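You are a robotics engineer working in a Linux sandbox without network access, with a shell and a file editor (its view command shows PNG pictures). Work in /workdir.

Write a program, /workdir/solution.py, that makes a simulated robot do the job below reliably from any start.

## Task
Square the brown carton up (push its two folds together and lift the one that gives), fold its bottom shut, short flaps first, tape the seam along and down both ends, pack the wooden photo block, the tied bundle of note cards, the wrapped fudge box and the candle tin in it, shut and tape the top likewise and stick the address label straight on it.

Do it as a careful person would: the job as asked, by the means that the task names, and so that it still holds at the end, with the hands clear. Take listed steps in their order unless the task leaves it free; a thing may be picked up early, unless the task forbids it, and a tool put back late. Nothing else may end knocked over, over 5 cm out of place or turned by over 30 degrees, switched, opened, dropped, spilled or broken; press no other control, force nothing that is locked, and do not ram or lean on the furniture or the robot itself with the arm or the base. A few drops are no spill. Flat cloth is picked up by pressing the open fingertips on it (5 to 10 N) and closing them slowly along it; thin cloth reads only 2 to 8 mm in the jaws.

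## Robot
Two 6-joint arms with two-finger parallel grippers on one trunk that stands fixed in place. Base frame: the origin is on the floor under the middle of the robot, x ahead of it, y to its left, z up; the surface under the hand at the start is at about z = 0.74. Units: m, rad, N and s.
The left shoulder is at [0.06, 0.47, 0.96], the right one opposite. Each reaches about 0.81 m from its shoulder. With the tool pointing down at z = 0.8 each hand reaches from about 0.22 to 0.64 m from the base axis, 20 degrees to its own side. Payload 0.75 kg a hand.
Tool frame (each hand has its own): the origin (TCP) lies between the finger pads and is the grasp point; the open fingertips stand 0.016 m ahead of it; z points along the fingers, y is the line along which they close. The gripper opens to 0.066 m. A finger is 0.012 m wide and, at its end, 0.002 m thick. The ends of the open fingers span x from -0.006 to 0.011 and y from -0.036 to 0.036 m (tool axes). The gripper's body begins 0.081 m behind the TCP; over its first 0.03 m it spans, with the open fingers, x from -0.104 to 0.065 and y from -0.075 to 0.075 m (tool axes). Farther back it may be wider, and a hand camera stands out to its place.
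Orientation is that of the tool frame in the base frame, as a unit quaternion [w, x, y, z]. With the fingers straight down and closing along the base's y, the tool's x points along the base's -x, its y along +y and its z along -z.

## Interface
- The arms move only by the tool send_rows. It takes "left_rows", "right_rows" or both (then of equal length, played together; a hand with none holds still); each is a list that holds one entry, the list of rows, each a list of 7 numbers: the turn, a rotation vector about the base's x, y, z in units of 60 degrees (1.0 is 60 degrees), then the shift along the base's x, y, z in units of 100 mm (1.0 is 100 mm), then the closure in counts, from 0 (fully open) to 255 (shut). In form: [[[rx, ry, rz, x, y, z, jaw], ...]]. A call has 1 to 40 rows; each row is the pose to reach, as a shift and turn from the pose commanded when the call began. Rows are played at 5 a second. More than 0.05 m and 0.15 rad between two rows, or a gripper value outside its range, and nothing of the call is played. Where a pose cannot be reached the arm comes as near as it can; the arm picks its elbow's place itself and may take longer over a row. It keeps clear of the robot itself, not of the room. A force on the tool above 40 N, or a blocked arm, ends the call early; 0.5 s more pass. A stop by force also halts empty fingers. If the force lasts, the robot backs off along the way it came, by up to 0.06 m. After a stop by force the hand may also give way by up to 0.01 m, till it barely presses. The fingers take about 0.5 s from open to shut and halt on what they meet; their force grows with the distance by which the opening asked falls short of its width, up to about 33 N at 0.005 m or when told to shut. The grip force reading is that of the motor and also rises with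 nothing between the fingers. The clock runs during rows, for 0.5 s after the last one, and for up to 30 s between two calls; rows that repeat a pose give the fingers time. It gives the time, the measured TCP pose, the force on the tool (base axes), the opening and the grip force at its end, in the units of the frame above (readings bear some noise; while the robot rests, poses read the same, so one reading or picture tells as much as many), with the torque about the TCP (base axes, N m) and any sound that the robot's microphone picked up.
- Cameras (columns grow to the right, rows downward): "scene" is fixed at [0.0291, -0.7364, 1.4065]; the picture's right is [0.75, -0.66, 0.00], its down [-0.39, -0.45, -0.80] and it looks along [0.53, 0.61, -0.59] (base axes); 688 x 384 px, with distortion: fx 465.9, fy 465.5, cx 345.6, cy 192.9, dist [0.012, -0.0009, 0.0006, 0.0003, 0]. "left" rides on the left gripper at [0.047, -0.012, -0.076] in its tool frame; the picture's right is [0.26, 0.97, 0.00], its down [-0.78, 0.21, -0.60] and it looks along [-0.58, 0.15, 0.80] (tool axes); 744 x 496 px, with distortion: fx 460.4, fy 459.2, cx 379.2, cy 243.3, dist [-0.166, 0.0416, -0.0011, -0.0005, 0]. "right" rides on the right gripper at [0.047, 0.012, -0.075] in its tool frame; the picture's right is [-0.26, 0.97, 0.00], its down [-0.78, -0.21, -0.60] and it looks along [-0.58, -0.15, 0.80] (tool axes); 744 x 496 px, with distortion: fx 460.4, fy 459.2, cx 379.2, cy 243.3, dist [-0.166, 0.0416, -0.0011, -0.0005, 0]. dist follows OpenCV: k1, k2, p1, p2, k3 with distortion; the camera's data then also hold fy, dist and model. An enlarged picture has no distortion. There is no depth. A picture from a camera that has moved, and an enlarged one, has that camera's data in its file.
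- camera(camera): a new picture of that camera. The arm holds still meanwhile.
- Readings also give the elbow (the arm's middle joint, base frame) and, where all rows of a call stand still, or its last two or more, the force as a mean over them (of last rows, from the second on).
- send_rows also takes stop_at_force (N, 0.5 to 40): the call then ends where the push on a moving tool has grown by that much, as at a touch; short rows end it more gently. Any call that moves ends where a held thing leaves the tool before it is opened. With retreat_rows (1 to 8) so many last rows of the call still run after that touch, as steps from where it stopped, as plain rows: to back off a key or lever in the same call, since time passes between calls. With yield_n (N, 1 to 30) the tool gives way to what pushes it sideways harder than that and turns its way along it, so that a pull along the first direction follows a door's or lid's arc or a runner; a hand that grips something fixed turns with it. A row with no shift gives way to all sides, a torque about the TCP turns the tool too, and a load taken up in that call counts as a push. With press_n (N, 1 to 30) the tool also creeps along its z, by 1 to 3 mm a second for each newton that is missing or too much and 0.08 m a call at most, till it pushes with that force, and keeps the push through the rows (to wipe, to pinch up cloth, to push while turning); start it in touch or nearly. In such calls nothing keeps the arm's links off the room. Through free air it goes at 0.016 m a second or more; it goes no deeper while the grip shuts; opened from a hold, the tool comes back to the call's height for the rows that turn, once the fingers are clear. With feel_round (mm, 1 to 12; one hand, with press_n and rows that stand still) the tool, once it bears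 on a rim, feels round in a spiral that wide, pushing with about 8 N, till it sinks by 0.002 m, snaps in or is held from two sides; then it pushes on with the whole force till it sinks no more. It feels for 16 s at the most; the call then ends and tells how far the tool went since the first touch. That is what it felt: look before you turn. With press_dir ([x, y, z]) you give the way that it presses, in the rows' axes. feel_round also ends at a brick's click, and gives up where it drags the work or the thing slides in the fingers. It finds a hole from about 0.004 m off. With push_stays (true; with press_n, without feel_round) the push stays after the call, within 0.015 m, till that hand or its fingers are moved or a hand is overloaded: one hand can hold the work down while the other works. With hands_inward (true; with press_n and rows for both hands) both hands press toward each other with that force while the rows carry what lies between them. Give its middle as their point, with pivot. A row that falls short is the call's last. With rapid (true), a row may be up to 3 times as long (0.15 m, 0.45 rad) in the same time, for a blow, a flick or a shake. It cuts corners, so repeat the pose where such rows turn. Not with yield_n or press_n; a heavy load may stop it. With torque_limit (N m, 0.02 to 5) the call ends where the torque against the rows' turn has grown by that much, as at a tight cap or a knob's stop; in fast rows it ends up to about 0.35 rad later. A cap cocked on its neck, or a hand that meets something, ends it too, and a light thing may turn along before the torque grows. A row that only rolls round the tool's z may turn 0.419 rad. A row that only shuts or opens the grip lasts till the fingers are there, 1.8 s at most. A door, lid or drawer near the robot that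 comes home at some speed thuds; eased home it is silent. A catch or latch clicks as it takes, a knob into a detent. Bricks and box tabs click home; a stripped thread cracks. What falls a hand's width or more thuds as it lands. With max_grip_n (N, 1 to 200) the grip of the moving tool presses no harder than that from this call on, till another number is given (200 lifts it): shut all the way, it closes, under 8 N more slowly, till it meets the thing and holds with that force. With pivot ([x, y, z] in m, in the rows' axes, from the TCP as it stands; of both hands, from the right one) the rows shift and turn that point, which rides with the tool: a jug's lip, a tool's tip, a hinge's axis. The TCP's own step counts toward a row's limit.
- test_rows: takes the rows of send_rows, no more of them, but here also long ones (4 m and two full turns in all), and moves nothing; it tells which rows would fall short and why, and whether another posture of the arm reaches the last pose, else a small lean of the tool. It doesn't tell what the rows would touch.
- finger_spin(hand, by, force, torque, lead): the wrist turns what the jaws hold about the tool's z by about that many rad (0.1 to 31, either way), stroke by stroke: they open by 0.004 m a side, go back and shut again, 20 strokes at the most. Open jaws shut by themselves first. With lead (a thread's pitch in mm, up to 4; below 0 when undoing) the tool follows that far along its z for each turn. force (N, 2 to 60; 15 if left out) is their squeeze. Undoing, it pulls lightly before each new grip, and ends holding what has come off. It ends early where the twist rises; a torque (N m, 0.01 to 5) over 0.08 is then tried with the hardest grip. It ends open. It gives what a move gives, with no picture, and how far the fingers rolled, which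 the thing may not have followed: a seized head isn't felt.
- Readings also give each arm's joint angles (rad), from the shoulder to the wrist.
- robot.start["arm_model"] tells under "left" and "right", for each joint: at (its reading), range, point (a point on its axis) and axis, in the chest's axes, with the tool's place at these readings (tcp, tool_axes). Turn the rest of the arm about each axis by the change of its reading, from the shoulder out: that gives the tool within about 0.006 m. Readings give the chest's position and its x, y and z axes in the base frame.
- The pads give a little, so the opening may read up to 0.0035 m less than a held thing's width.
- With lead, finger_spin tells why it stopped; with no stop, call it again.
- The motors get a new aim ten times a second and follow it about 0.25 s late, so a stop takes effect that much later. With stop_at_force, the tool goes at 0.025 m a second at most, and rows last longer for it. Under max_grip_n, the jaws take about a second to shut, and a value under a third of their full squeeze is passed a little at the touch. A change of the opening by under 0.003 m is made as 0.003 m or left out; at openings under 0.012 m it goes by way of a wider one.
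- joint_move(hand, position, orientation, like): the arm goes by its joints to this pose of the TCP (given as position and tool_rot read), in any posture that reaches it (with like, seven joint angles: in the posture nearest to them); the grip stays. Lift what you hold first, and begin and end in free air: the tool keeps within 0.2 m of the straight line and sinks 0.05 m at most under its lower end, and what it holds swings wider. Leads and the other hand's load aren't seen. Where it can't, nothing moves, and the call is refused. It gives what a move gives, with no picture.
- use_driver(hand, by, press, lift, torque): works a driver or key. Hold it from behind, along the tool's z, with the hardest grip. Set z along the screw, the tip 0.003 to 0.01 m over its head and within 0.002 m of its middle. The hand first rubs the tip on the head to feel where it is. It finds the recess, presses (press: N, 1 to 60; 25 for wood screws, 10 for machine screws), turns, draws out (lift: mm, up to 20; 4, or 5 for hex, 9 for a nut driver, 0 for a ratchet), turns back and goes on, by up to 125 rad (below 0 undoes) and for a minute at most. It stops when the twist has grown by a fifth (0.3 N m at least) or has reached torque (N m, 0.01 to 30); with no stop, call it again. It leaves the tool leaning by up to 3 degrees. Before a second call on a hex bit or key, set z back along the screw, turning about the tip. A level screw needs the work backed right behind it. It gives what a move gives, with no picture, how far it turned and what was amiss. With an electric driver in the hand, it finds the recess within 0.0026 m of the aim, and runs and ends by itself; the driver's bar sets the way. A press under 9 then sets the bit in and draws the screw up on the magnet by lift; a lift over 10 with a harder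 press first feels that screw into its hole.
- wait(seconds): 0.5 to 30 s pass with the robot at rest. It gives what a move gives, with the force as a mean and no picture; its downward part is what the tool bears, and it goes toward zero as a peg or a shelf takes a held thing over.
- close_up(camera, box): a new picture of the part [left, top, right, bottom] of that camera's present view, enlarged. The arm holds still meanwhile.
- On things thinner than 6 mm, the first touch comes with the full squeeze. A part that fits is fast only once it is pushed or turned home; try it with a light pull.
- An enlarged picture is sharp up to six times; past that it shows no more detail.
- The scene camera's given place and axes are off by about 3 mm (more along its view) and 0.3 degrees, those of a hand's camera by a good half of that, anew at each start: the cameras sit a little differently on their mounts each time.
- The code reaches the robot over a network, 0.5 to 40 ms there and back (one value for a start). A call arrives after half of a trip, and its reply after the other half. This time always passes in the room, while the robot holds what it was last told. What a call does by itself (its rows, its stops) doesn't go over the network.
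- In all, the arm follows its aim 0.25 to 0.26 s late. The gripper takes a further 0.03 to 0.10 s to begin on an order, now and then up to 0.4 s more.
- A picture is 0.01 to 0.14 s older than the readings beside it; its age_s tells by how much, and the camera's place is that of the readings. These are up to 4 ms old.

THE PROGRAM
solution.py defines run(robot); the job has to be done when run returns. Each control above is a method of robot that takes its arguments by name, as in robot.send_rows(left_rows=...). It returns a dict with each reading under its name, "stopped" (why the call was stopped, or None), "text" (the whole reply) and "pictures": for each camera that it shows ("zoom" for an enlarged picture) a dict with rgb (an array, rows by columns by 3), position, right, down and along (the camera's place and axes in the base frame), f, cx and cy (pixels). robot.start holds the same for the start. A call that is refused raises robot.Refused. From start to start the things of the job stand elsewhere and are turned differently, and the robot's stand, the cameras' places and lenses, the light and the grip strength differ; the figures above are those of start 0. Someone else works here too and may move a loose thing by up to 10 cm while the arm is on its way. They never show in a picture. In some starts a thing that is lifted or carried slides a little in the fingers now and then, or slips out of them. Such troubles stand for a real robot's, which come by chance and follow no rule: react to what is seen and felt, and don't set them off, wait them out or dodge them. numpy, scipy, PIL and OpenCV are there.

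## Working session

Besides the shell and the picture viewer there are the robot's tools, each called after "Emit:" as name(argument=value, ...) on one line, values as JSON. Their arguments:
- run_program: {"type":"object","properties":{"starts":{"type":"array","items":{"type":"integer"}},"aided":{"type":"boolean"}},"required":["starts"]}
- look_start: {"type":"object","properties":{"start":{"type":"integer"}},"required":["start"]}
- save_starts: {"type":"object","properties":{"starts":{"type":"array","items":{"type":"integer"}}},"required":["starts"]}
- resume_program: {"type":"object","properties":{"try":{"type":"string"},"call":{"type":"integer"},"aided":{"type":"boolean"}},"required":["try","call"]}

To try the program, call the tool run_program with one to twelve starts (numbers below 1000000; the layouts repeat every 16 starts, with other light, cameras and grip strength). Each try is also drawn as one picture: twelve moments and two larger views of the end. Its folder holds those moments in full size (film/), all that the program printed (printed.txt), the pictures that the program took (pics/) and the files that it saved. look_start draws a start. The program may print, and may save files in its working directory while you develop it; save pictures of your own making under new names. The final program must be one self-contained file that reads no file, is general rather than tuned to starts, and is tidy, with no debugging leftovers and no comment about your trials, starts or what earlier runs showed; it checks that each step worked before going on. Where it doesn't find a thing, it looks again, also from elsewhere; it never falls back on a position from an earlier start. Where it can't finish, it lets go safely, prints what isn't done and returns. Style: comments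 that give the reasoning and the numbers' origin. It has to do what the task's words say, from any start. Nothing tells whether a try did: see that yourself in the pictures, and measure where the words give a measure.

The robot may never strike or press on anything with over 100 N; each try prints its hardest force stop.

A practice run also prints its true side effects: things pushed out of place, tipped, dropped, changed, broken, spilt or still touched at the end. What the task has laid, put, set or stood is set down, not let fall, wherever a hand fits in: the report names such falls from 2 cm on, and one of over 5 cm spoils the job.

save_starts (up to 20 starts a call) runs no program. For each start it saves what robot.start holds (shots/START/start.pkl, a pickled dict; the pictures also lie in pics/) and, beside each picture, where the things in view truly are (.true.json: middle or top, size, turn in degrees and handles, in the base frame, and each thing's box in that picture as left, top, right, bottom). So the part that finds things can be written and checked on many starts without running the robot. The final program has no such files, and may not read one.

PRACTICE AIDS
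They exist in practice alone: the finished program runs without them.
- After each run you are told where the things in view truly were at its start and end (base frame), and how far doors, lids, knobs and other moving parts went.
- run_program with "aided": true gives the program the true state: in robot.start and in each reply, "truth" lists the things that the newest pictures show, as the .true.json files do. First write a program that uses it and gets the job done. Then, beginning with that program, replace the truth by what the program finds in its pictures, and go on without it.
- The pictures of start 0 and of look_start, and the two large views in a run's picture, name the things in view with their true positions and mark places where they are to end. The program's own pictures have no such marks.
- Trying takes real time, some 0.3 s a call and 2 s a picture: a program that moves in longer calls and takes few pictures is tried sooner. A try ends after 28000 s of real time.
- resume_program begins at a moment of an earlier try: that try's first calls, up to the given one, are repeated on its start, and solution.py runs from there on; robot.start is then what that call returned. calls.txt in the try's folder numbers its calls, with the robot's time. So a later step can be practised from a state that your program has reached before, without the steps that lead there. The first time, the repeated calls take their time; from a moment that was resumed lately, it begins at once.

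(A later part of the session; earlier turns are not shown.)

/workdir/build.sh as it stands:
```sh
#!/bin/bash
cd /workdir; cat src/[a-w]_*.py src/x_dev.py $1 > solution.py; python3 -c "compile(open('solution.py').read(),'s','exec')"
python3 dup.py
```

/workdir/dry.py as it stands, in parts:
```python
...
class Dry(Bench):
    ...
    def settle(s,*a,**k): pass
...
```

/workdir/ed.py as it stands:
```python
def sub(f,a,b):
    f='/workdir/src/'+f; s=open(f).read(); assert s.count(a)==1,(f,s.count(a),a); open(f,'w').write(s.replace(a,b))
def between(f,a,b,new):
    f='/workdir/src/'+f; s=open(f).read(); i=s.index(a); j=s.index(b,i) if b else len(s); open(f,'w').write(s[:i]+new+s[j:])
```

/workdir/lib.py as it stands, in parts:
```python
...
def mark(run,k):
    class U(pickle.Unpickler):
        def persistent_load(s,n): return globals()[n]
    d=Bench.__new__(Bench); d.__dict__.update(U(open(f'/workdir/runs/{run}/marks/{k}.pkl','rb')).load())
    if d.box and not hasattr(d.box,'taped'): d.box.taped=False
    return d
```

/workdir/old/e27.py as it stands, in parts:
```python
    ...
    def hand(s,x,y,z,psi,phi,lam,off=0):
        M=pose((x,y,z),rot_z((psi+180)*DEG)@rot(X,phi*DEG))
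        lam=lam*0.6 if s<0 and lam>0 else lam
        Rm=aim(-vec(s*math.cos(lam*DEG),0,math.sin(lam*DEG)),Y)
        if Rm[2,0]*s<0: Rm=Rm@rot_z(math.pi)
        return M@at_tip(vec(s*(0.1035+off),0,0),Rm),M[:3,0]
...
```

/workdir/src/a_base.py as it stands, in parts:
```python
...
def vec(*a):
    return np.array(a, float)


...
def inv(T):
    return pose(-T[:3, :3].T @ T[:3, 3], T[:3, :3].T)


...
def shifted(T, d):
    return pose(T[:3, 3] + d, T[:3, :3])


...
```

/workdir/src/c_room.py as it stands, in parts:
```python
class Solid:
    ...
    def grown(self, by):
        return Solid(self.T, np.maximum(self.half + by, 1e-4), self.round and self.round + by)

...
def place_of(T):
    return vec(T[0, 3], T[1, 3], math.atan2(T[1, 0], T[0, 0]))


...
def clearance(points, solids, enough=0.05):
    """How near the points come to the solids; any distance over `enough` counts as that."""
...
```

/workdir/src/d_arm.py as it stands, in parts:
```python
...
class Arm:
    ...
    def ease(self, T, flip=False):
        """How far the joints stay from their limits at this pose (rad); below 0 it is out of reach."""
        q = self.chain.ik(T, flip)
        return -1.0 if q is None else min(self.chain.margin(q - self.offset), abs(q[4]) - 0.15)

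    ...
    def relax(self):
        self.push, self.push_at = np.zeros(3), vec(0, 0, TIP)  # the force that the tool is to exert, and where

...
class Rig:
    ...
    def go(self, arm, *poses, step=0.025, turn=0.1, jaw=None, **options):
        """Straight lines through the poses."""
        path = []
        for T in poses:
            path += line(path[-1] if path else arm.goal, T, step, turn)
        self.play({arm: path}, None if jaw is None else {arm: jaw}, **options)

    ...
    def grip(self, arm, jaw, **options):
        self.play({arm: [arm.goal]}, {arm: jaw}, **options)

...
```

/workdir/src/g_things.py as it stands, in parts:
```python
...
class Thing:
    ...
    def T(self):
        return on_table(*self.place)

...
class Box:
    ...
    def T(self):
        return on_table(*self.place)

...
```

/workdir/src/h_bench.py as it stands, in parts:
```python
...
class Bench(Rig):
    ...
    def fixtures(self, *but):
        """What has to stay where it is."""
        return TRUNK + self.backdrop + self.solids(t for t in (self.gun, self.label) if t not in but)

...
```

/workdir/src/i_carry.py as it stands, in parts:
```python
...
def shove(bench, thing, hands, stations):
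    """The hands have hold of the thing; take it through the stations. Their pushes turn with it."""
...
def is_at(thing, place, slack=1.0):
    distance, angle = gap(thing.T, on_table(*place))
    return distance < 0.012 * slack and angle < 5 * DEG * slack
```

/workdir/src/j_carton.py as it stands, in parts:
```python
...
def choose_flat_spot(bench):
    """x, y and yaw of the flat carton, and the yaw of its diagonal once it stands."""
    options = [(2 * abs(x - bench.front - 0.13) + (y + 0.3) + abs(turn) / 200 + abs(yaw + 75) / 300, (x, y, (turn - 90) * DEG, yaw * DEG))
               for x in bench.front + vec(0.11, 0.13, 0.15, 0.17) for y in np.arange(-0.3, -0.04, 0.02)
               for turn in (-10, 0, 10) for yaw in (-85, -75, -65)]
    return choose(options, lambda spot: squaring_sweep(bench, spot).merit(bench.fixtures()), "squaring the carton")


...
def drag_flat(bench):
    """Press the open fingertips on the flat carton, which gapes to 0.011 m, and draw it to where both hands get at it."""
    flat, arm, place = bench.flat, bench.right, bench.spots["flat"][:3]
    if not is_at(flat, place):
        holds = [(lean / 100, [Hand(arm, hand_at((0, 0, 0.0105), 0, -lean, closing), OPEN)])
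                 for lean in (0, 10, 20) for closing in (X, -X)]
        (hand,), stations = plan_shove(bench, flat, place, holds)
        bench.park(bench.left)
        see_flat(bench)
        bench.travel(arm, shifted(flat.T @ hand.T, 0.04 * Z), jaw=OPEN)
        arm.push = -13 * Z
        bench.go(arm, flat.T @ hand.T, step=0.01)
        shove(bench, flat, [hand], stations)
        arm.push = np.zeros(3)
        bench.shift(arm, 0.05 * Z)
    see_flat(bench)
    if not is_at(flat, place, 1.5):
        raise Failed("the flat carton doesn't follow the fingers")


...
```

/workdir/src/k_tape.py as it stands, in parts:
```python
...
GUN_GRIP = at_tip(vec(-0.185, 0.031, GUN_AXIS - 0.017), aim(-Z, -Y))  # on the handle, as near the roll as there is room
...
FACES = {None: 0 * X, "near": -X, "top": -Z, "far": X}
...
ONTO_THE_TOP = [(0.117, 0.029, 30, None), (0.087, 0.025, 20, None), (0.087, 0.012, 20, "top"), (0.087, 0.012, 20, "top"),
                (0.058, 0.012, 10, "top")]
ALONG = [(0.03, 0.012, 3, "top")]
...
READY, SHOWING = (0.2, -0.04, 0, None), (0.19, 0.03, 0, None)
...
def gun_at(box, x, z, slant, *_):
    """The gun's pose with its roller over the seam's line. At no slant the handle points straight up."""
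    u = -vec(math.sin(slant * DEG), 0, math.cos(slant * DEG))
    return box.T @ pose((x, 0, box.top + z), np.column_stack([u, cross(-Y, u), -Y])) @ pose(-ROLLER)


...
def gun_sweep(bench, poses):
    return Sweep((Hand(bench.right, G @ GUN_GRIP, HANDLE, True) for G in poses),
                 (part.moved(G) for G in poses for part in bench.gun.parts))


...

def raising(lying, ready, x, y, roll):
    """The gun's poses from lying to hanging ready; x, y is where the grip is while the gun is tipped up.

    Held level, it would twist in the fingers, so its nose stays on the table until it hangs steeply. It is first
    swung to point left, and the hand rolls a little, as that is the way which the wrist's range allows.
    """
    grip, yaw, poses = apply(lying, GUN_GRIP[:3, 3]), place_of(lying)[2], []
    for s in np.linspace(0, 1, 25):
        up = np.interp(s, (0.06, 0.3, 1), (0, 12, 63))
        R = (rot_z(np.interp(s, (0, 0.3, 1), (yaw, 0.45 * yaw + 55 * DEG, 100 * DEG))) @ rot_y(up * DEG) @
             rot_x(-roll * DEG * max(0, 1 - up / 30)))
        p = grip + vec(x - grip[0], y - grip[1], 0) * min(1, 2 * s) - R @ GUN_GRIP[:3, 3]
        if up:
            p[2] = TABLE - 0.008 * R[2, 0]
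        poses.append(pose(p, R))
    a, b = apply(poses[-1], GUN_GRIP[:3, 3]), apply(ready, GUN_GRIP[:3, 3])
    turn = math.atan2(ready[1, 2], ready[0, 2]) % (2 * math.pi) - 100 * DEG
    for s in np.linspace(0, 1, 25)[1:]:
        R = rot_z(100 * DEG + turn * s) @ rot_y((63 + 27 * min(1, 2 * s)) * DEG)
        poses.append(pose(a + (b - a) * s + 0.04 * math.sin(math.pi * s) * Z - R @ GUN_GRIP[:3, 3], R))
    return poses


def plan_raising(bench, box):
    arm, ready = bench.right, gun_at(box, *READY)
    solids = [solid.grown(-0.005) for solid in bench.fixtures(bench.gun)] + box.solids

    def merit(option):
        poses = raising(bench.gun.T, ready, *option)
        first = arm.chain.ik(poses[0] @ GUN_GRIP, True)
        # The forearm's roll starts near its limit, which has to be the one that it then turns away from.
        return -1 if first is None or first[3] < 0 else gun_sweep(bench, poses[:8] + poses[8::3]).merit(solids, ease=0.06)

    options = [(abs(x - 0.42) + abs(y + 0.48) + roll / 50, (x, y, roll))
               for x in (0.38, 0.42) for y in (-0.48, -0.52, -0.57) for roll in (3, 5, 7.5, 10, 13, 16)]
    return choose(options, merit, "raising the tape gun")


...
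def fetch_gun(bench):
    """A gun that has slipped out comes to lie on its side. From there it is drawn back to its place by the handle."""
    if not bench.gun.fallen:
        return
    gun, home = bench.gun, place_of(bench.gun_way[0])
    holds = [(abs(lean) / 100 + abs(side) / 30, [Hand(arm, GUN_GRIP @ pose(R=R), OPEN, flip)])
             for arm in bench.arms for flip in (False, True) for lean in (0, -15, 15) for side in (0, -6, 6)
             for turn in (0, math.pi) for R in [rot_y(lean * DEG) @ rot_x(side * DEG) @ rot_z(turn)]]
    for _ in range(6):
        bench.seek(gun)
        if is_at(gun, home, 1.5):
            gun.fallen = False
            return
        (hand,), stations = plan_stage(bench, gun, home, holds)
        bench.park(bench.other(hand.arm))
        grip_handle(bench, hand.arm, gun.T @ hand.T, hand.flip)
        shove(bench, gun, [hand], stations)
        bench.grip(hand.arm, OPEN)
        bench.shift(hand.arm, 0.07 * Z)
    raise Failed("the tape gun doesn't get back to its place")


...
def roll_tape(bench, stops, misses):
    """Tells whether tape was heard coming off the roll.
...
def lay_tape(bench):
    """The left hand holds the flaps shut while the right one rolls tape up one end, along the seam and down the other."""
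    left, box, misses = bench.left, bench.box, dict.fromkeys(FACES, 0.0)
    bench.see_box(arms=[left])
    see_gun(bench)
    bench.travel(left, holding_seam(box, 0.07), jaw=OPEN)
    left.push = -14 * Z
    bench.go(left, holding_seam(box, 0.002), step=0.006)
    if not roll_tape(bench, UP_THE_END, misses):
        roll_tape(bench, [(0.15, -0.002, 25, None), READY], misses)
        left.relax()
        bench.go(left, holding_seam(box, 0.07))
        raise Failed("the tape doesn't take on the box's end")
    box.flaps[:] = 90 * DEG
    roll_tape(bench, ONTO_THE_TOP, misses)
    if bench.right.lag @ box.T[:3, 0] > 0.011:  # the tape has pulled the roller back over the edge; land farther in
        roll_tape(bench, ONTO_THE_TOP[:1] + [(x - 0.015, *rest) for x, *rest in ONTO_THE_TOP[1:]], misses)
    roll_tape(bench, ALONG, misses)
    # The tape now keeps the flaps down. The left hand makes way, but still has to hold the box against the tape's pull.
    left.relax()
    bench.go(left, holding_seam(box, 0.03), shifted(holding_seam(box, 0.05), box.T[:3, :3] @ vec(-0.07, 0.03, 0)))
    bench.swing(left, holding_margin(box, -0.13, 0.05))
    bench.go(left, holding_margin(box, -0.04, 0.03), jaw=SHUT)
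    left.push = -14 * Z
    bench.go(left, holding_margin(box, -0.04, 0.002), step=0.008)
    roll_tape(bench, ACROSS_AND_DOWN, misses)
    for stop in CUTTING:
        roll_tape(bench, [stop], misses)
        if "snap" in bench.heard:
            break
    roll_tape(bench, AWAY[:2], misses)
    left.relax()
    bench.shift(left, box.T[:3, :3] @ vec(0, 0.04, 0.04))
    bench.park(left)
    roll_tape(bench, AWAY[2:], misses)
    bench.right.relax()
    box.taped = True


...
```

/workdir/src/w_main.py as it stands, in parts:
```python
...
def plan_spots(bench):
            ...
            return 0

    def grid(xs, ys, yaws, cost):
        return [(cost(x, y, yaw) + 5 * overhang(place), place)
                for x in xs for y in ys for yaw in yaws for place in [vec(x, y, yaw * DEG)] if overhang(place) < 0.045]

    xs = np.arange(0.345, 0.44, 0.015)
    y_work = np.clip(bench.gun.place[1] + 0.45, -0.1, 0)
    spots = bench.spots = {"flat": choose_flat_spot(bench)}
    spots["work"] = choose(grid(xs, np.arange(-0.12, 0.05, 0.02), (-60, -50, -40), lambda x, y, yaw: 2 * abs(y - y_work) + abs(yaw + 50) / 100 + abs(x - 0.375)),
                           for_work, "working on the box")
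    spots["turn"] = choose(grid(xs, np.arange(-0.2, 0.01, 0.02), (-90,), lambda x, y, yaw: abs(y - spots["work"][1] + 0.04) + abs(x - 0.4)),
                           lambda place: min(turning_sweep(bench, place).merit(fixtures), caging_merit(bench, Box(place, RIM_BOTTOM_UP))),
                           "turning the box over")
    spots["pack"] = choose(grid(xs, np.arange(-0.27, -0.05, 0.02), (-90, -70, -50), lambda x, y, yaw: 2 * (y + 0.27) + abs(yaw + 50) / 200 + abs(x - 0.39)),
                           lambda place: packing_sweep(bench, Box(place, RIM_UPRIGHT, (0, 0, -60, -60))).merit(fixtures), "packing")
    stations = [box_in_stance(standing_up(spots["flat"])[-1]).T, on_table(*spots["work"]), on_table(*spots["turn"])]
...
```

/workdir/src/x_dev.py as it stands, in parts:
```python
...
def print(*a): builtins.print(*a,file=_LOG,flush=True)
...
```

```bash
cd /workdir && export OMP_NUM_THREADS=1 OPENBLAS_NUM_THREADS=1; python - <<'E'
from ed import *
sub('k_tape.py','''        p = grip + vec(x - grip[0], y - grip[1], 0) * min(1, 2 * s) - R @ GUN_GRIP[:3, 3]''','''        p = grip + vec((x - grip[0]) * min(1, haste * s), (y - grip[1]) * min(1, 2 * s), 0) - R @ GUN_GRIP[:3, 3]''')
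sub('k_tape.py','def raising(lying, ready, x, y, roll):','def raising(lying, ready, x, y, roll, haste):')
sub('k_tape.py','''    swung to point left, and the hand rolls a little, as that is the way which the wrist's range allows.
''','''    swung to point left, and the hand rolls a little, as that is the way which the wrist's range allows. With more
    haste the grip is drawn back sooner, so that the swinging nose keeps off what stands behind.
''')
sub('k_tape.py','''    options = [(abs(x - 0.42) + abs(y + 0.48) + roll / 50, (x, y, roll))
               for x in (0.38, 0.42) for y in (-0.48, -0.52, -0.57) for roll in (3, 5, 7.5, 10, 13, 16)]''','''    options = [(abs(x - 0.42) + abs(y + 0.48) + roll / 50 + haste / 20, (x, y, roll, haste)) for x in (0.38, 0.42)
               for y in (-0.48, -0.52, -0.57) for roll in (3, 5, 7.5, 10, 13, 16) for haste in (2, 6)]''')
E
python - <<'E'
from lib import *
d=mark('101_start67',13)
arm=d.right; ready=gun_at(d.box,*READY)
solids = [solid.grown(-0.005) for solid in d.fixtures(d.gun)] + d.box.solids
for gx in (0.652,0.67,0.69):
    d.gun.place=vec(gx,-0.748,0)
    t=time.time(); opt=plan_raising(d,d.box); t=time.time()-t
    poses=raising(d.gun.T,ready,*opt)
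    sw=gun_sweep(d,poses[:8]+poses[8::3])
    e=[round(h.arm.ease(h.T,h.flip),2) for h in sw.hands]
    print(gx,opt,min(e),int(np.argmin(e)),[round(clearance(sw.points,[s],0.05),3) for s in solids[:6]],t)
E
```

```text
0.652 (0.38, -0.48, 10, 6) 0.1 0 [0.05, 0.05, np.float64(0.032), np.float64(0.035), 0.05, 0.05] 0.5033736228942871
0.67 (0.38, -0.48, 7.5, 6) 0.04 0 [0.05, 0.05, np.float64(0.028), np.float64(0.017), 0.05, 0.05] 0.8405334949493408Traceback (most recent call last):
  File "<stdin>", line 7, in <module>
  File "/workdir/src/k_tape.py", line 94, in plan_raising
    return choose(options, merit, "raising the tape gun")
  File "/workdir/src/h_bench.py", line 54, in choose
    raise NoRoom(f"there is no room or reach for {what}")
lib.NoRoom: there is no room or reach for raising the tape gun
```

```bash
cd /workdir && export OMP_NUM_THREADS=1 OPENBLAS_NUM_THREADS=1; python - <<'E'
from ed import *
sub('k_tape.py','''    """A gun that has slipped out comes to lie on its side. From there it is drawn back to its place by the handle."""
    if not bench.gun.fallen:
        return
    gun, home = bench.gun, place_of(bench.gun_way[0])
''','''    """Draw the lying gun back to its place by the handle, if it has slipped out or crept away with use."""
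    gun, home = bench.gun, bench.spots["gun"]
    if not gun.fallen and is_at(gun, home, 2):
        return
''')
sub('w_main.py','''{"flat": choose_flat_spot(bench)}''','''{"gun": bench.gun.place, "flat": choose_flat_spot(bench)}''')
sub('k_tape.py','''    roll_tape(bench, ONTO_THE_TOP, misses)
    if bench.right.lag @ box.T[:3, 0] > 0.011:  # the tape has pulled the roller back over the edge; land farther in
        roll_tape(bench, ONTO_THE_TOP[:1] + [(x - 0.015, *rest) for x, *rest in ONTO_THE_TOP[1:]], misses)
    roll_tape(bench, ALONG, misses)
''','''    roll_tape(bench, ONTO_THE_TOP, misses)
    if right.lag @ box.T[:3, 0] > 0.011:  # the tape has pulled the roller back over the edge; land farther in
        roll_tape(bench, ONTO_THE_TOP[:1] + [(x - 0.015, *rest) for x, *rest in ONTO_THE_TOP[1:]], misses)
    # Hanging, the gun's weight has turned it one way in the fingers. Rolling on the top, it comes straight again and
    # goes a degree beyond, which is 0.003 m at the roller.
    right.grasp = shifted(right.grasp, (min(0, (GUN_GRIP - right.grasp)[2, 3]) - 0.003) * Z)
    roll_tape(bench, ALONG, misses)
''')
sub('k_tape.py','''    left, box, misses = bench.left, bench.box, dict.fromkeys(FACES, 0.0)''','''    left, right, box, misses = bench.left, bench.right, bench.box, dict.fromkeys(FACES, 0.0)''')
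sub('k_tape.py','''    bench.right.relax()
    box.taped = True''','''    right.relax()
    box.taped = True''')
sub('j_carton.py','''        bench.go(arm, flat.T @ hand.T, step=0.01)
        shove(bench, flat, [hand], stations)
''','''        bench.go(arm, flat.T @ hand.T, step=0.01)
        # The push sets the fingers down some millimetres off, and a short drag would be used up by that.
        shove(bench, flat, [hand._replace(T=inv(flat.T) @ shifted(arm.goal, arm.lag * (X + Y)))], stations)
        bench.settle(arm, within=0.003, tries=1)
''')
E
grep -n "grasp" src/k_tape.py | head -30; cat src/m_label.py
```

```text
125:        bench.play({arm: [bench.gun_way[k] @ arm.grasp for k in group]})
132:    arm.carry(bench.gun, shifted(GUN_GRIP, (arm.grasp - GUN_GRIP)[0, 3] * X), arm.load)
133:    station = int(np.argmin([np.dot(gap(arm.goal, G @ arm.grasp), (1, 0.2)) for G in way]))
134:    bench.travel(arm, way[station] @ arm.grasp, flip=True)
166:    bench.go(arm, gun_at(box, *SHOWING) @ arm.grasp)
167:    G, grip = arm.pose @ inv(arm.grasp), arm.grasp[:3, 3]
180:    arm.carry(gun, shifted(arm.grasp, ROLLER - apply(moved(fit.p), ROLLER)), GUN_LOAD)
182:    bench.go(arm, gun_at(box, *READY) @ arm.grasp)
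191:    roller = arm.push_at = apply(inv(arm.grasp), ROLLER)
197:        bench.go(arm, shifted(gun_at(box, x, z, slant), misses[face] * way) @ arm.grasp, step=0.008)
225:    right.grasp = shifted(right.grasp, (min(0, (GUN_GRIP - right.grasp)[2, 3]) - 0.003) * Z)


PINCH = -0.04  # the label stands out over its feeder from x = -0.057 to -0.034
# The fingertips' x and height in the label's axes, and their pitch. Drawn off backward and up, the label peels free.
PEELING = [(PINCH, -0.001, 15), (-0.05, 0.009, 15), (-0.09, 0.019, 15), (-0.14, 0.049, 15), (-0.14, 0.12, 15)]
# The free end hangs down and lands first, so the hand draws back as it sinks and the label lies down without a hump.
LAYING = [(-0.026, 0.062, 15), (-0.028, 0.042, 15), (-0.036, 0.024, 17), (PINCH, 0.011, 20)]


def pinching(F, skew, x, z, pitch, back=0.0):
    """The left hand, closing upright; `skew` turns it about the fingertips, and `back` draws it back along itself."""
    return F @ at_tip(vec(x, 0, z) - back * heading(skew), rot_z(skew) @ aim(rot_y(pitch * DEG) @ X, Z))


def dabbing(F, x, z):
    return F @ hand_at((x, 0, z), 11, 0, -Y)


def label_frames(bench, box):
    return shifted(bench.label.T, LABEL_LEVEL * Z), shifted(box.T, box.top * Z)


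def label_sweeps(bench, box, skew):
    F, top = label_frames(bench, box)
    fetch = [pinching(F, skew, *stop) for stop in PEELING + [(*PEELING[0], 0.06)]]
    lay = [pinching(top, skew, *stop) for stop in LAYING + [(*LAYING[-1], 0.09)]]
    dabs = [Hand(bench.right, dabbing(top, x, z), 0.043) for x in (0.04, -0.047) for z in (0, 0.06)]
    return [Sweep(Hand(bench.left, T, 0.022, True) for T in poses) for poses in (fetch, lay)] + [Sweep(dabs, box.solids)]


def plan_label(bench):
    """Where the box is to stand, and the skew of the pinch. The level hand needs the room before the feeder."""
    def merit(option):
        box = Box(option[0], RIM_UPRIGHT, [90] * 4)
        fetch, lay, dabs = label_sweeps(bench, box, option[1])
        value = min(fetch.merit(bench.fixtures(bench.label) + box.solids), (lay + dabs).merit(bench.fixtures()))
        return value if value <= 0 or option[0] is bench.box.place else min(value, caging_merit(bench, box))

    places = [(0, bench.box.place)] + [(0.15 - y / 5, vec(x, y, yaw * DEG)) for x in bench.front + vec(0.09, 0.13)
                                       for y in np.arange(-0.26, -0.05, 0.04) for yaw in (-90, -70, -50)]
    return choose([(cost + abs(skew) / 100, (place, skew * DEG)) for cost, place in places for skew in (0, 15, -15, -30, -40)],
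                  merit, "the address label")


def take_label(bench, skew):
    label, arm = bench.label, bench.left
    middle = label.T[:3, 3] + LABEL_LEVEL * Z
    bench.confirm(label, *(bench.view([arm], label, middle, way, 0.24) for way in (vec(-0.3, 0.1, 1), vec(-1, 0.5, 0.8))))
    F = shifted(label.T, LABEL_LEVEL * Z)
    bench.travel(arm, pinching(F, skew, PINCH, 0.004, 15, 0.055), flip=True, jaw=0.022)
    bench.settle(arm)
    bench.go(arm, pinching(F, skew, *PEELING[0]), step=0.01)
    bench.settle(arm)
    bench.grip(arm, SHUT, max_grip_n=200)
    bench.go(arm, *(pinching(F, skew, *stop) for stop in PEELING[1:-1]), step=0.007)
    bench.go(arm, pinching(F, skew, *PEELING[-1]))


def dab(bench, top, x, stay=False):
    """The right hand's fingertips press on the label, one to either side of its middle line."""
    arm = bench.right
    bench.go(arm, dabbing(top, x, 0.015))
    arm.push = -6 * Z
    bench.go(arm, dabbing(top, x, 0.001), step=0.005)
    if not stay:
        arm.relax()
        bench.go(arm, dabbing(top, x, 0.015), step=0.008)


def lay_label(bench, skew):
    """The left hand lays the label along the seam, and lets go once the right one has pressed the far half on."""
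    left, right = bench.arms
    top = label_frames(bench, bench.box)[1]
    bench.travel(left, pinching(top, skew, LAYING[0][0], 0.11, 15), flip=True)
    bench.go(left, pinching(top, skew, *LAYING[0]))
    bench.settle(left)
    bench.go(left, *(pinching(top, skew, *stop) for stop in LAYING[1:]), step=0.005)
    bench.travel(right, dabbing(top, 0.04, 0.07), jaw=0.043)
    dab(bench, top, 0.04)
    dab(bench, top, 0.005, stay=True)
    bench.grip(left, 0.008)
    for back, step in ((0.012, 0.004), (0.045, 0.008), (0.09, 0.02)):
        bench.go(left, pinching(top, skew, *LAYING[-1], back), step=step)
    bench.park(left)
    right.relax()
    bench.go(right, dabbing(top, 0.005, 0.04), step=0.008)


def see_label(bench):
    """The label on the box, or None."""
    pictures, box = bench.see_box(), bench.box
    label = stuck_label(box.top, box.place[2])
    return label if label.find(pictures, box.place[:2] - 0.05, box.place[:2] + 0.05) else None


def label_once(bench):
    """Gives the angle between the label and the seam."""
    if not see_label(bench):
        place, skew = plan_label(bench)
        slide_box(bench, place)
        bench.park(bench.right)
        take_label(bench, skew)
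        lay_label(bench, skew)
    top = label_frames(bench, bench.box)[1]
    bench.park(bench.left)
    bench.travel(bench.right, dabbing(top, 0.005, 0.04), jaw=0.043)
    for x in (0.005, -0.022, -0.047, 0.047):
        dab(bench, top, x)
    bench.go(bench.right, dabbing(top, 0.047, 0.07))
    label = see_label(bench)
    if not label:
        raise Failed("the label isn't on the box")
    return gap(label.T, bench.box.T)[1]


def stick_label(bench):
    askew = bench.attempt(label_once)
    if askew > 8 * DEG:
        raise Failed(f"the label is {askew / DEG:.0f} degrees askew")
```

```bash
cd /workdir && export OMP_NUM_THREADS=1 OPENBLAS_NUM_THREADS=1; ./build.sh && cat dall.sh && (time ./dall.sh 3 9 11 0 2>&1 | tail -20)
```

```text
#!/bin/bash
# dry run of many layouts in two processes
export OMP_NUM_THREADS=1 OPENBLAS_NUM_THREADS=1; cd /workdir
A=(); B=(); i=0; for n in "$@"; do if (( i%2 )); then B+=($n); else A+=($n); fi; i=$((i+1)); done
OUT=v/a.png python3 dry.py ${A[@]} > v/a.txt 2>&1 &
OUT=v/b.png python3 dry.py ${B[@]} > v/b.txt 2>&1; wait; cat v/a.txt v/b.txt | grep -v "right box 0.00[0-3]  @pu" | cut -c1-220
    {'gun': [0.638, -0.394, 16.0], 'flat': [0.426, -0.06, -90.0, -65.0], 'work': [0.375, 0.0, -50.0], 'turn': [0.39, -0.04, -90.0], 'pack': [0.405, -0.21, -50.0]}
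   raising (0.42, -0.48, 10, 2)
   raising (0.42, -0.48, 10, 2)
   right trunk 0.018  @roll_tape:197<lay_tape:234<tape_once:279
    calls 577 rows 4374 pics 66 picks 13 cpu 31
layout 9
    {'gun': [0.592, -0.439, 17.0], 'flat': [0.378, -0.06, -90.0, -65.0], 'work': [0.36, 0.0, -50.0], 'turn': [0.39, -0.0, -90.0], 'pack': [0.36, -0.27, -50.0]}
   raising (0.42, -0.48, 7.5, 2)
   raising (0.42, -0.48, 7.5, 2)
   right trunk 0.018  @roll_tape:197<lay_tape:234<tape_once:279
    calls 594 rows 4541 pics 70 picks 13 cpu 45
layout 0
    {'gun': [0.632, -0.65, -4.0], 'flat': [0.372, -0.26, -90.0, -85.0], 'work': [0.36, -0.1, -50.0], 'turn': [0.375, -0.2, -90.0], 'pack': [0.39, -0.27, -50.0]}
   raising (0.38, -0.48, 10, 6)
   raising (0.38, -0.57, 7.5, 2)
   right ease 0.025 [-0.28  0.38  1.83  2.98 -0.91 -0.11] @travel:144<grip_handle:98<take_gun:114
   right ease 0.029 [-0.28  0.41  1.84  2.97 -0.87 -0.11] @grip_handle:100<take_gun:114<tape_once:278
   right trunk 0.018  @roll_tape:197<lay_tape:234<tape_once:279
   right ease 0.022 [-0.28  0.36  1.82  2.98 -0.93 -0.12] @return_gun:137<empty_hands:62<tape_once:280
    calls 571 rows 4343 pics 67 picks 12 cpu 41
real	1m26.504s
user	2m40.474s
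sys	0m2.229s
```

Emit:
run_program(starts=[73,67,80,81,82,83,84,85,86,87,88,89], aided=true)

```text
start 73: the program ran to its end; ended at 2658 s after 1140 calls; force stops 0; side effects: none; picture: runs/102_start73/film.png
truly, at the start (base frame, m): brown carton middle [0.45, -0.098, 0.742], turned -90.0 degrees; wooden photo block middle [0.352, 0.094, 0.752], turned -87.0 degrees; brown carton inside top [0.408, -0.099, 0.813], turned -90.0 degrees; tied bundle of note cards middle [0.443, 0.13, 0.75], turned 171.0 degrees; wrapped fudge box middle [0.34, 0.182, 0.757], turned 23.0 degrees; candle tin middle [0.315, 0.275, 0.757], turned 67.0 degrees; address label middle [0.598, 0.122, 0.815], turned -73.0 degrees; brown carton left bottom flap middle [0.37, -0.069, 0.748], turned to 0.0 degrees (shut 90.0, open 0.0); brown carton front bottom flap middle [0.366, -0.099, 0.742], turned to 0.0 degrees (shut 90.0, open 0.0); brown carton back bottom flap middle [0.367, -0.239, 0.751], turned to 0.0 degrees (shut 90.0, open 0.0); brown carton left wall middle [0.45, -0.068, 0.748], turned to 2.0 degrees (shut 90.0, open 0.0); brown carton right bottom flap middle [0.372, -0.269, 0.744], turned to -0.0 degrees (shut 90.0, open 0.0); brown carton back wall middle [0.451, -0.238, 0.751], turned to 178.0 degrees (shut 90.0, open 0.0); brown carton right wall middle [0.452, -0.269, 0.744], turned to 2.0 degrees (shut 90.0, open 0.0); brown carton left top flap middle [0.53, -0.068, 0.748], turned to 0.0 degrees (shut 90.0, open 0.0); brown carton front top flap middle [0.534, -0.098, 0.742], turned to 0.0 degrees (shut 90.0, open 0.0)
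truly, at the end (base frame, m): brown carton middle [0.403, -0.181, 0.79], turned -90.0 degrees; address label middle [0.332, -0.183, 0.84], turned -180.0 degrees; red tape gun middle [0.449, -0.438, 0.769], turned 17.0 degrees; brown carton right wall middle [0.332, -0.283, 0.79], turned to 90.1 degrees (shut 90.0, open 0.0); brown carton right top flap middle [0.332, -0.248, 0.834], turned to 90.0 degrees (shut 90.0, open 0.0); cardboard base middle [0.509, -0.774, 0.745], turned 112.0 degrees
truly, parts that move: brown carton left bottom flap turns from 90 (shut) to 0 (open) degrees: 0 at the start, 0 to 148.3 on the way, 89.7 at the end; brown carton front bottom flap turns from 90 (shut) to 0 (open) degrees: 0 at the start, 0 to 90.4 on the way, 90 at the end; brown carton back bottom flap turns from 90 (shut) to 0 (open) degrees: 0 at the start, 0 to 90.3 on the way, 90 at the end; brown carton left wall turns from 90 (shut) to 0 (open) degrees: 2 at the start, 2 to 132.1 on the way, 90.1 at the end; brown carton right bottom flap turns from 90 (shut) to 0 (open) degrees: -0 at the start, -0.9 to 148.5 on the way, 89.7 at the end; brown carton back wall turns from 90 (shut) to 0 (open) degrees: 178 at the start, 47.9 to 178 on the way, 89.9 at the end; brown carton right wall turns from 90 (shut) to 0 (open) degrees: 2 at the start, 2 to 132.1 on the way, 90.1 at the end; brown carton left top flap turns from 90 (shut) to 0 (open) degrees: 0 at the start, 0 to 147.8 on the way, 90 at the end

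start 67: the program ran to its end; ended at 2237 s after 938 calls; force stops 0; side effects: none; picture: runs/102_start67/film.png
truly, at the start (base frame, m): brown carton middle [0.33, -0.244, 0.742], turned -85.0 degrees; wooden photo block middle [0.36, -0.028, 0.752], turned -15.0 degrees; brown carton inside top [0.288, -0.248, 0.813], turned -85.0 degrees; tied bundle of note cards middle [0.475, -0.039, 0.75], turned -48.0 degrees; wrapped fudge box middle [0.324, 0.067, 0.757], turned 96.0 degrees; candle tin middle [0.424, 0.082, 0.757], turned 16.0 degrees; address label middle [0.578, -0.054, 0.815], turned -99.0 degrees; brown carton back wall middle [0.342, -0.384, 0.751], turned to 178.0 degrees (shut 90.0, open 0.0); brown carton back top flap middle [0.425, -0.377, 0.751], turned to 0.0 degrees (shut 90.0, open 0.0); brown carton right wall middle [0.344, -0.414, 0.744], turned to 2.0 degrees (shut 90.0, open 0.0); brown carton right top flap middle [0.424, -0.407, 0.744], turned to -0.0 degrees (shut 90.0, open 0.0); brown carton back bottom flap middle [0.258, -0.391, 0.751], turned to 0.0 degrees (shut 90.0, open 0.0); brown carton right bottom flap middle [0.265, -0.421, 0.744], turned to -0.0 degrees (shut 90.0, open 0.0); brown carton front top flap middle [0.413, -0.237, 0.742], turned to 0.0 degrees (shut 90.0, open 0.0); brown carton left wall middle [0.327, -0.214, 0.748], turned to 2.0 degrees (shut 90.0, open 0.0); brown carton left top flap middle [0.407, -0.208, 0.748], turned to 0.0 degrees (shut 90.0, open 0.0)
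truly, at the end (base frame, m): brown carton middle [0.396, -0.232, 0.79], turned -67.0 degrees; address label middle [0.328, -0.261, 0.84], turned -161.0 degrees; brown carton right top flap middle [0.355, -0.321, 0.834], turned to 90.0 degrees (shut 90.0, open 0.0); brown carton right wall middle [0.369, -0.354, 0.79], turned to 89.5 degrees (shut 90.0, open 0.0); brown carton back top flap middle [0.297, -0.274, 0.838], turned to 90.2 degrees (shut 90.0, open 0.0); brown carton back wall middle [0.264, -0.288, 0.79], turned to 90.5 degrees (shut 90.0, open 0.0); brown carton front top flap middle [0.363, -0.246, 0.838], turned to 90.3 degrees (shut 90.0, open 0.0); red tape gun middle [0.523, -0.704, 0.769], turned 0.0 degrees; brown carton left top flap middle [0.304, -0.199, 0.834], turned to 90.0 degrees (shut 90.0, open 0.0)
truly, parts that move: brown carton back wall turns from 90 (shut) to 0 (open) degrees: 178 at the start, 46.2 to 178 on the way, 90.5 at the end; brown carton back top flap turns from 90 (shut) to 0 (open) degrees: 0 at the start, -104.5 to 90.4 on the way, 90.2 at the end; brown carton right wall turns from 90 (shut) to 0 (open) degrees: 2 at the start, 2 to 133.8 on the way, 89.5 at the end; brown carton right top flap turns from 90 (shut) to 0 (open) degrees: -0 at the start, -0.5 to 148.6 on the way, 90 at the end; brown carton back bottom flap turns from 90 (shut) to 0 (open) degrees: 0 at the start, 0 to 90.3 on the way, 90 at the end; brown carton right bottom flap turns from 90 (shut) to 0 (open) degrees: -0 at the start, -0 to 148.6 on the way, 89.7 at the end; brown carton front top flap turns from 90 (shut) to 0 (open) degrees: 0 at the start, -103 to 90.3 on the way, 90.3 at the end; brown carton left wall turns from 90 (shut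) to 0 (open) degrees: 2 at the start, 2 to 133.8 on the way, 89.5 at the end

start 80: the program ran to its end; ended at 257 s after 90 calls; force stops 0; side effects: none; picture: runs/102_start80/film.png
truly, at the start (base frame, m): brown carton middle [0.433, -0.187, 0.742], turned -98.0 degrees; wooden photo block middle [0.381, 0.142, 0.752], turned -179.0 degrees; brown carton inside top [0.391, -0.181, 0.813], turned -98.0 degrees; tied bundle of note cards middle [0.4, 0.016, 0.75], turned -112.0 degrees; wrapped fudge box middle [0.485, 0.18, 0.757], turned 86.0 degrees; candle tin middle [0.301, -0.026, 0.757], turned -81.0 degrees; address label middle [0.538, 0.02, 0.815], turned -74.0 degrees; brown carton back bottom flap middle [0.33, -0.314, 0.751], turned to 0.0 degrees (shut 90.0, open 0.0); brown carton back wall middle [0.413, -0.326, 0.751], turned to 178.0 degrees (shut 90.0, open 0.0); brown carton front bottom flap middle [0.35, -0.175, 0.742], turned to 0.0 degrees (shut 90.0, open 0.0); brown carton right bottom flap middle [0.329, -0.344, 0.744], turned to -0.0 degrees (shut 90.0, open 0.0); brown carton right wall middle [0.408, -0.356, 0.744], turned to 2.0 degrees (shut 90.0, open 0.0); brown carton left bottom flap middle [0.358, -0.146, 0.748], turned to 0.0 degrees (shut 90.0, open 0.0); brown carton left wall middle [0.437, -0.157, 0.748], turned to 2.0 degrees (shut 90.0, open 0.0); brown carton back top flap middle [0.496, -0.338, 0.751], turned to 0.0 degrees (shut 90.0, open 0.0); brown carton right top flap middle [0.488, -0.367, 0.744], turned to -0.0 degrees (shut 90.0, open 0.0)
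truly, at the end (base frame, m): wooden photo block middle [0.381, 0.142, 0.752], turned -179.0 degrees; brown carton inside top [0.391, -0.181, 0.813], turned -98.0 degrees; tied bundle of note cards middle [0.4, 0.016, 0.75], turned -112.0 degrees; wrapped fudge box middle [0.485, 0.18, 0.757], turned 86.0 degrees; candle tin middle [0.301, -0.026, 0.757], turned -81.0 degrees; address label middle [0.538, 0.02, 0.815], turned -74.0 degrees; red tape gun middle [0.49, -0.592, 0.769], turned -4.0 degrees; brown carton right bottom flap middle [0.329, -0.344, 0.744], turned to -0.0 degrees (shut 90.0, open 0.0); brown carton right wall middle [0.408, -0.356, 0.744], turned to 2.0 degrees (shut 90.0, open 0.0); brown carton back bottom flap middle [0.33, -0.314, 0.751], turned to 0.0 degrees (shut 90.0, open 0.0); brown carton back wall middle [0.413, -0.326, 0.751], turned to 178.0 degrees (shut 90.0, open 0.0); brown carton right top flap middle [0.488, -0.367, 0.744], turned to -0.0 degrees (shut 90.0, open 0.0)
truly, parts that move: brown carton back bottom flap turns from 90 (shut) to 0 (open) degrees: 0 at the start, 0 to 0 on the way, 0 at the end; brown carton back wall turns from 90 (shut) to 0 (open) degrees: 178 at the start, 178 to 178 on the way, 178 at the end; brown carton front bottom flap turns from 90 (shut) to 0 (open) degrees: 0 at the start, 0 to 0 on the way, 0 at the end; brown carton right bottom flap turns from 90 (shut) to 0 (open) degrees: -0 at the start, -0 to -0 on the way, -0 at the end; brown carton right wall turns from 90 (shut) to 0 (open) degrees: 2 at the start, 2 to 2 on the way, 2 at the end; brown carton left bottom flap turns from 90 (shut) to 0 (open) degrees: 0 at the start, 0 to 0 on the way, 0 at the end; brown carton left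 wall turns from 90 (shut) to 0 (open) degrees: 2 at the start, 2 to 2 on the way, 2 at the end; brown carton back top flap turns from 90 (shut) to 0 (open) degrees: 0 at the start, 0 to 0 on the way, 0 at the end

start 81: the program ran to its end; ended at 2152 s after 896 calls; force stops 0; side effects: none; picture: runs/102_start81/film.png
truly, at the start (base frame, m): brown carton middle [0.437, -0.074, 0.742], turned -117.0 degrees; wooden photo block middle [0.345, 0.162, 0.752], turned 94.0 degrees; brown carton inside top [0.4, -0.054, 0.813], turned -117.0 degrees; tied bundle of note cards middle [0.431, 0.298, 0.75], turned 155.0 degrees; wrapped fudge box middle [0.306, 0.262, 0.757], turned 103.0 degrees; candle tin middle [0.455, 0.133, 0.757], turned -135.0 degrees; address label middle [0.566, 0.226, 0.815], turned -75.0 degrees; brown carton back bottom flap middle [0.299, -0.16, 0.751], turned to 0.0 degrees (shut 90.0, open 0.0); brown carton front bottom flap middle [0.362, -0.036, 0.742], turned to 0.0 degrees (shut 90.0, open 0.0); brown carton left bottom flap middle [0.379, -0.011, 0.748], turned to 0.0 degrees (shut 90.0, open 0.0); brown carton back wall middle [0.374, -0.198, 0.751], turned to 178.0 degrees (shut 90.0, open 0.0); brown carton left wall middle [0.451, -0.047, 0.748], turned to 2.0 degrees (shut 90.0, open 0.0); brown carton back top flap middle [0.449, -0.236, 0.751], turned to 0.0 degrees (shut 90.0, open 0.0); brown carton front top flap middle [0.512, -0.111, 0.742], turned to 0.0 degrees (shut 90.0, open 0.0); brown carton left top flap middle [0.522, -0.083, 0.748], turned to 0.0 degrees (shut 90.0, open 0.0); label feeder middle [0.591, 0.233, 0.777], turned -75.0 degrees
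truly, at the end (base frame, m): brown carton middle [0.401, -0.088, 0.79], turned -84.0 degrees; brown carton inside top [0.33, -0.095, 0.748], turned -84.0 degrees; candle tin middle [0.292, -0.101, 0.761], turned 141.0 degrees; address label middle [0.328, -0.093, 0.84], turned -174.0 degrees; red tape gun middle [0.452, -0.411, 0.769], turned -7.0 degrees; cardboard base middle [0.483, -0.749, 0.745], turned 121.0 degrees
truly, parts that move: brown carton back bottom flap turns from 90 (shut) to 0 (open) degrees: 0 at the start, 0 to 90.3 on the way, 90 at the end; brown carton front bottom flap turns from 90 (shut) to 0 (open) degrees: 0 at the start, 0 to 90.3 on the way, 90 at the end; brown carton left bottom flap turns from 90 (shut) to 0 (open) degrees: 0 at the start, 0 to 147.9 on the way, 89.7 at the end; brown carton back wall turns from 90 (shut) to 0 (open) degrees: 178 at the start, 49.1 to 178 on the way, 90.1 at the end; brown carton left wall turns from 90 (shut) to 0 (open) degrees: 2 at the start, 2 to 130.9 on the way, 89.9 at the end; brown carton back top flap turns from 90 (shut) to 0 (open) degrees: 0 at the start, -106.1 to 90.4 on the way, 90.2 at the end; brown carton front top flap turns from 90 (shut) to 0 (open) degrees: 0 at the start, -103.9 to 90.4 on the way, 90.3 at the end; brown carton left top flap turns from 90 (shut) to 0 (open) degrees: 0 at the start, 0 to 148.6 on the way, 90 at the end

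start 82: the program ran to its end; ended at 2665 s after 963 calls; force stops 0; side effects: parcel gun is still touched; picture: runs/102_start82/film.png
truly, at the start (base frame, m): brown carton middle [0.482, -0.1, 0.742], turned -77.0 degrees; wooden photo block middle [0.345, 0.037, 0.752], turned -90.0 degrees; brown carton inside top [0.441, -0.109, 0.813], turned -77.0 degrees; tied bundle of note cards middle [0.474, 0.098, 0.75], turned -127.0 degrees; wrapped fudge box middle [0.37, 0.159, 0.757], turned -38.0 degrees; candle tin middle [0.493, 0.222, 0.757], turned 71.0 degrees; address label middle [0.643, 0.127, 0.815], turned -69.0 degrees; brown carton left bottom flap middle [0.397, -0.089, 0.748], turned to 0.0 degrees (shut 90.0, open 0.0); brown carton front bottom flap middle [0.4, -0.119, 0.742], turned to 0.0 degrees (shut 90.0, open 0.0); brown carton back bottom flap middle [0.432, -0.255, 0.751], turned to 0.0 degrees (shut 90.0, open 0.0); brown carton left wall middle [0.475, -0.07, 0.748], turned to 2.0 degrees (shut 90.0, open 0.0); brown carton right bottom flap middle [0.443, -0.284, 0.744], turned to -0.0 degrees (shut 90.0, open 0.0); brown carton back wall middle [0.514, -0.236, 0.751], turned to 178.0 degrees (shut 90.0, open 0.0); brown carton left top flap middle [0.553, -0.052, 0.748], turned to 0.0 degrees (shut 90.0, open 0.0); brown carton right wall middle [0.521, -0.266, 0.744], turned to 2.0 degrees (shut 90.0, open 0.0); label feeder middle [0.667, 0.136, 0.777], turned -69.0 degrees
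truly, at the end (base frame, m): brown carton middle [0.626, -0.042, 0.79], turned -42.0 degrees; wooden photo block middle [0.644, -0.117, 0.781], turned -43.0 degrees; brown carton inside top [0.577, -0.097, 0.751], turned -42.0 degrees; tied bundle of note cards middle [0.653, -0.121, 0.759], turned -43.0 degrees; wrapped fudge box middle [0.683, -0.464, 0.757], turned 113.0 degrees; address label middle [0.643, 0.127, 0.815], turned -69.0 degrees; red tape gun middle [0.562, -0.229, 0.938], turned 92.0 degrees; brown carton back top flap middle [0.551, -0.131, 0.869], turned to 42.2 degrees (shut 90.0, open 0.0); brown carton right top flap middle [0.629, -0.14, 0.834], turned to 94.3 degrees (shut 90.0, open 0.0); brown carton back wall middle [0.533, -0.151, 0.796], turned to 91.7 degrees (shut 90.0, open 0.0); brown carton front top flap middle [0.615, -0.054, 0.869], turned to 33.3 degrees (shut 90.0, open 0.0); brown carton left top flap middle [0.532, -0.05, 0.839], turned to 87.1 degrees (shut 90.0, open 0.0); brown carton right wall middle [0.655, -0.165, 0.793], turned to 88.3 degrees (shut 90.0, open 0.0); brown carton right bottom flap middle [0.626, -0.143, 0.748], turned to 89.6 degrees (shut 90.0, open 0.0); brown carton left wall middle [0.503, -0.029, 0.793], turned to 88.3 degrees (shut 90.0, open 0.0); brown carton front bottom flap middle [0.6, -0.07, 0.743], turned to 89.0 degrees (shut 90.0, open 0.0)
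truly, parts that move: brown carton left bottom flap turns from 90 (shut) to 0 (open) degrees: 0 at the start, 0 to 148.3 on the way, 89.6 at the end; brown carton front bottom flap turns from 90 (shut) to 0 (open) degrees: 0 at the start, 0 to 90.4 on the way, 89 at the end; brown carton back bottom flap turns from 90 (shut) to 0 (open) degrees: 0 at the start, 0 to 90.3 on the way, 87.5 at the end; brown carton left wall turns from 90 (shut) to 0 (open) degrees: 2 at the start, 2 to 130.4 on the way, 88.3 at the end; brown carton right bottom flap turns from 90 (shut) to 0 (open) degrees: -0 at the start, -0.5 to 148.4 on the way, 89.6 at the end; brown carton back wall turns from 90 (shut) to 0 (open) degrees: 178 at the start, 49.6 to 178 on the way, 91.7 at the end; brown carton left top flap turns from 90 (shut) to 0 (open) degrees: 0 at the start, 0 to 146.8 on the way, 87.1 at the end; brown carton right wall turns from 90 (shut) to 0 (open) degrees: 2 at the start, 2 to 130.4 on the way, 88.3 at the end

start 83: the program ran to its end; ended at 2139 s after 876 calls; force stops 1, the hardest at 42 N; side effects: none; picture: runs/102_start83/film.png
truly, at the start (base frame, m): brown carton middle [0.33, -0.244, 0.742], turned -85.0 degrees; wooden photo block middle [0.36, -0.028, 0.752], turned -15.0 degrees; brown carton inside top [0.288, -0.248, 0.813], turned -85.0 degrees; tied bundle of note cards middle [0.475, -0.039, 0.75], turned -48.0 degrees; wrapped fudge box middle [0.324, 0.067, 0.757], turned 96.0 degrees; candle tin middle [0.424, 0.082, 0.757], turned 16.0 degrees; address label middle [0.578, -0.054, 0.815], turned -99.0 degrees; brown carton back top flap middle [0.425, -0.377, 0.751], turned to 0.0 degrees (shut 90.0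, open 0.0); brown carton front top flap middle [0.413, -0.237, 0.742], turned to 0.0 degrees (shut 90.0, open 0.0); brown carton left top flap middle [0.407, -0.208, 0.748], turned to 0.0 degrees (shut 90.0, open 0.0); brown carton back wall middle [0.342, -0.384, 0.751], turned to 178.0 degrees (shut 90.0, open 0.0); brown carton left wall middle [0.327, -0.214, 0.748], turned to 2.0 degrees (shut 90.0, open 0.0); label feeder middle [0.604, -0.057, 0.777], turned -99.0 degrees; brown carton right top flap middle [0.424, -0.407, 0.744], turned to -0.0 degrees (shut 90.0, open 0.0); brown carton right wall middle [0.344, -0.414, 0.744], turned to 2.0 degrees (shut 90.0, open 0.0); brown carton left bottom flap middle [0.248, -0.221, 0.748], turned to 0.0 degrees (shut 90.0, open 0.0)
truly, at the end (base frame, m): brown carton middle [0.394, -0.232, 0.79], turned -68.0 degrees; tied bundle of note cards middle [0.358, -0.316, 0.757], turned -66.0 degrees; address label middle [0.329, -0.258, 0.84], turned -160.0 degrees; brown carton right top flap middle [0.353, -0.321, 0.834], turned to 90.0 degrees (shut 90.0, open 0.0); brown carton right wall middle [0.366, -0.354, 0.79], turned to 89.6 degrees (shut 90.0, open 0.0); brown carton back top flap middle [0.295, -0.274, 0.838], turned to 90.3 degrees (shut 90.0, open 0.0); brown carton back wall middle [0.262, -0.287, 0.79], turned to 90.4 degrees (shut 90.0, open 0.0); brown carton front top flap middle [0.361, -0.246, 0.838], turned to 90.4 degrees (shut 90.0, open 0.0); red tape gun middle [0.517, -0.706, 0.769], turned -1.0 degrees; brown carton left top flap middle [0.303, -0.198, 0.834], turned to 90.0 degrees (shut 90.0, open 0.0)
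truly, parts that move: brown carton back top flap turns from 90 (shut) to 0 (open) degrees: 0 at the start, -105.8 to 90.4 on the way, 90.3 at the end; brown carton front top flap turns from 90 (shut) to 0 (open) degrees: 0 at the start, -96.6 to 90.4 on the way, 90.4 at the end; brown carton left top flap turns from 90 (shut) to 0 (open) degrees: 0 at the start, 0 to 148.4 on the way, 90 at the end; brown carton back wall turns from 90 (shut) to 0 (open) degrees: 178 at the start, 47.1 to 178 on the way, 90.4 at the end; brown carton left wall turns from 90 (shut) to 0 (open) degrees: 2 at the start, 2 to 132.9 on the way, 89.6 at the end; brown carton right top flap turns from 90 (shut) to 0 (open) degrees: -0 at the start, -0.8 to 148.7 on the way, 90 at the end; brown carton right wall turns from 90 (shut) to 0 (open) degrees: 2 at the start, 2 to 132.9 on the way, 89.6 at the end; brown carton left bottom flap turns from 90 (shut) to 0 (open) degrees: 0 at the start, 0 to 148.5 on the way, 89.7 at the end

start 84: the program ran to its end; ended at 2493 s after 1005 calls; force stops 0; side effects: none; picture: runs/102_start84/film.png
truly, at the start (base frame, m): brown carton middle [0.428, -0.221, 0.742], turned -71.0 degrees; wooden photo block middle [0.412, 0.171, 0.752], turned -85.0 degrees; brown carton inside top [0.388, -0.234, 0.813], turned -71.0 degrees; tied bundle of note cards middle [0.368, -0.044, 0.75], turned 19.0 degrees; wrapped fudge box middle [0.339, 0.067, 0.757], turned -98.0 degrees; candle tin middle [0.306, 0.181, 0.757], turned 35.0 degrees; address label middle [0.572, 0.096, 0.815], turned -78.0 degrees; brown carton back wall middle [0.472, -0.353, 0.751], turned to 178.0 degrees (shut 90.0, open 0.0); brown carton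 back bottom flap middle [0.393, -0.38, 0.751], turned to 0.0 degrees (shut 90.0, open 0.0); brown carton back top flap middle [0.552, -0.326, 0.751], turned to 0.0 degrees (shut 90.0, open 0.0); brown carton front bottom flap middle [0.348, -0.247, 0.742], turned to 0.0 degrees (shut 90.0, open 0.0); brown carton left wall middle [0.418, -0.192, 0.748], turned to 2.0 degrees (shut 90.0, open 0.0); brown carton left bottom flap middle [0.342, -0.218, 0.748], turned to 0.0 degrees (shut 90.0, open 0.0); brown carton front top flap middle [0.507, -0.194, 0.742], turned to 0.0 degrees (shut 90.0, open 0.0); brown carton left top flap middle [0.494, -0.167, 0.748], turned to 0.0 degrees (shut 90.0, open 0.0); red tape gun middle [0.503, -0.596, 0.769], turned 6.0 degrees
truly, at the end (base frame, m): brown carton middle [0.406, -0.212, 0.79], turned -93.0 degrees; address label middle [0.328, -0.206, 0.84], turned 176.0 degrees; brown carton right top flap middle [0.33, -0.276, 0.834], turned to 90.0 degrees (shut 90.0, open 0.0); brown carton right wall middle [0.329, -0.311, 0.79], turned to 88.7 degrees (shut 90.0, open 0.0); red tape gun middle [0.529, -0.606, 0.769], turned 4.0 degrees; brown carton back top flap middle [0.298, -0.209, 0.838], turned to 90.3 degrees (shut 90.0, open 0.0); cardboard base middle [0.374, -0.861, 0.745], turned 76.0 degrees; brown carton front top flap middle [0.371, -0.21, 0.838], turned to 90.3 degrees (shut 90.0, open 0.0)
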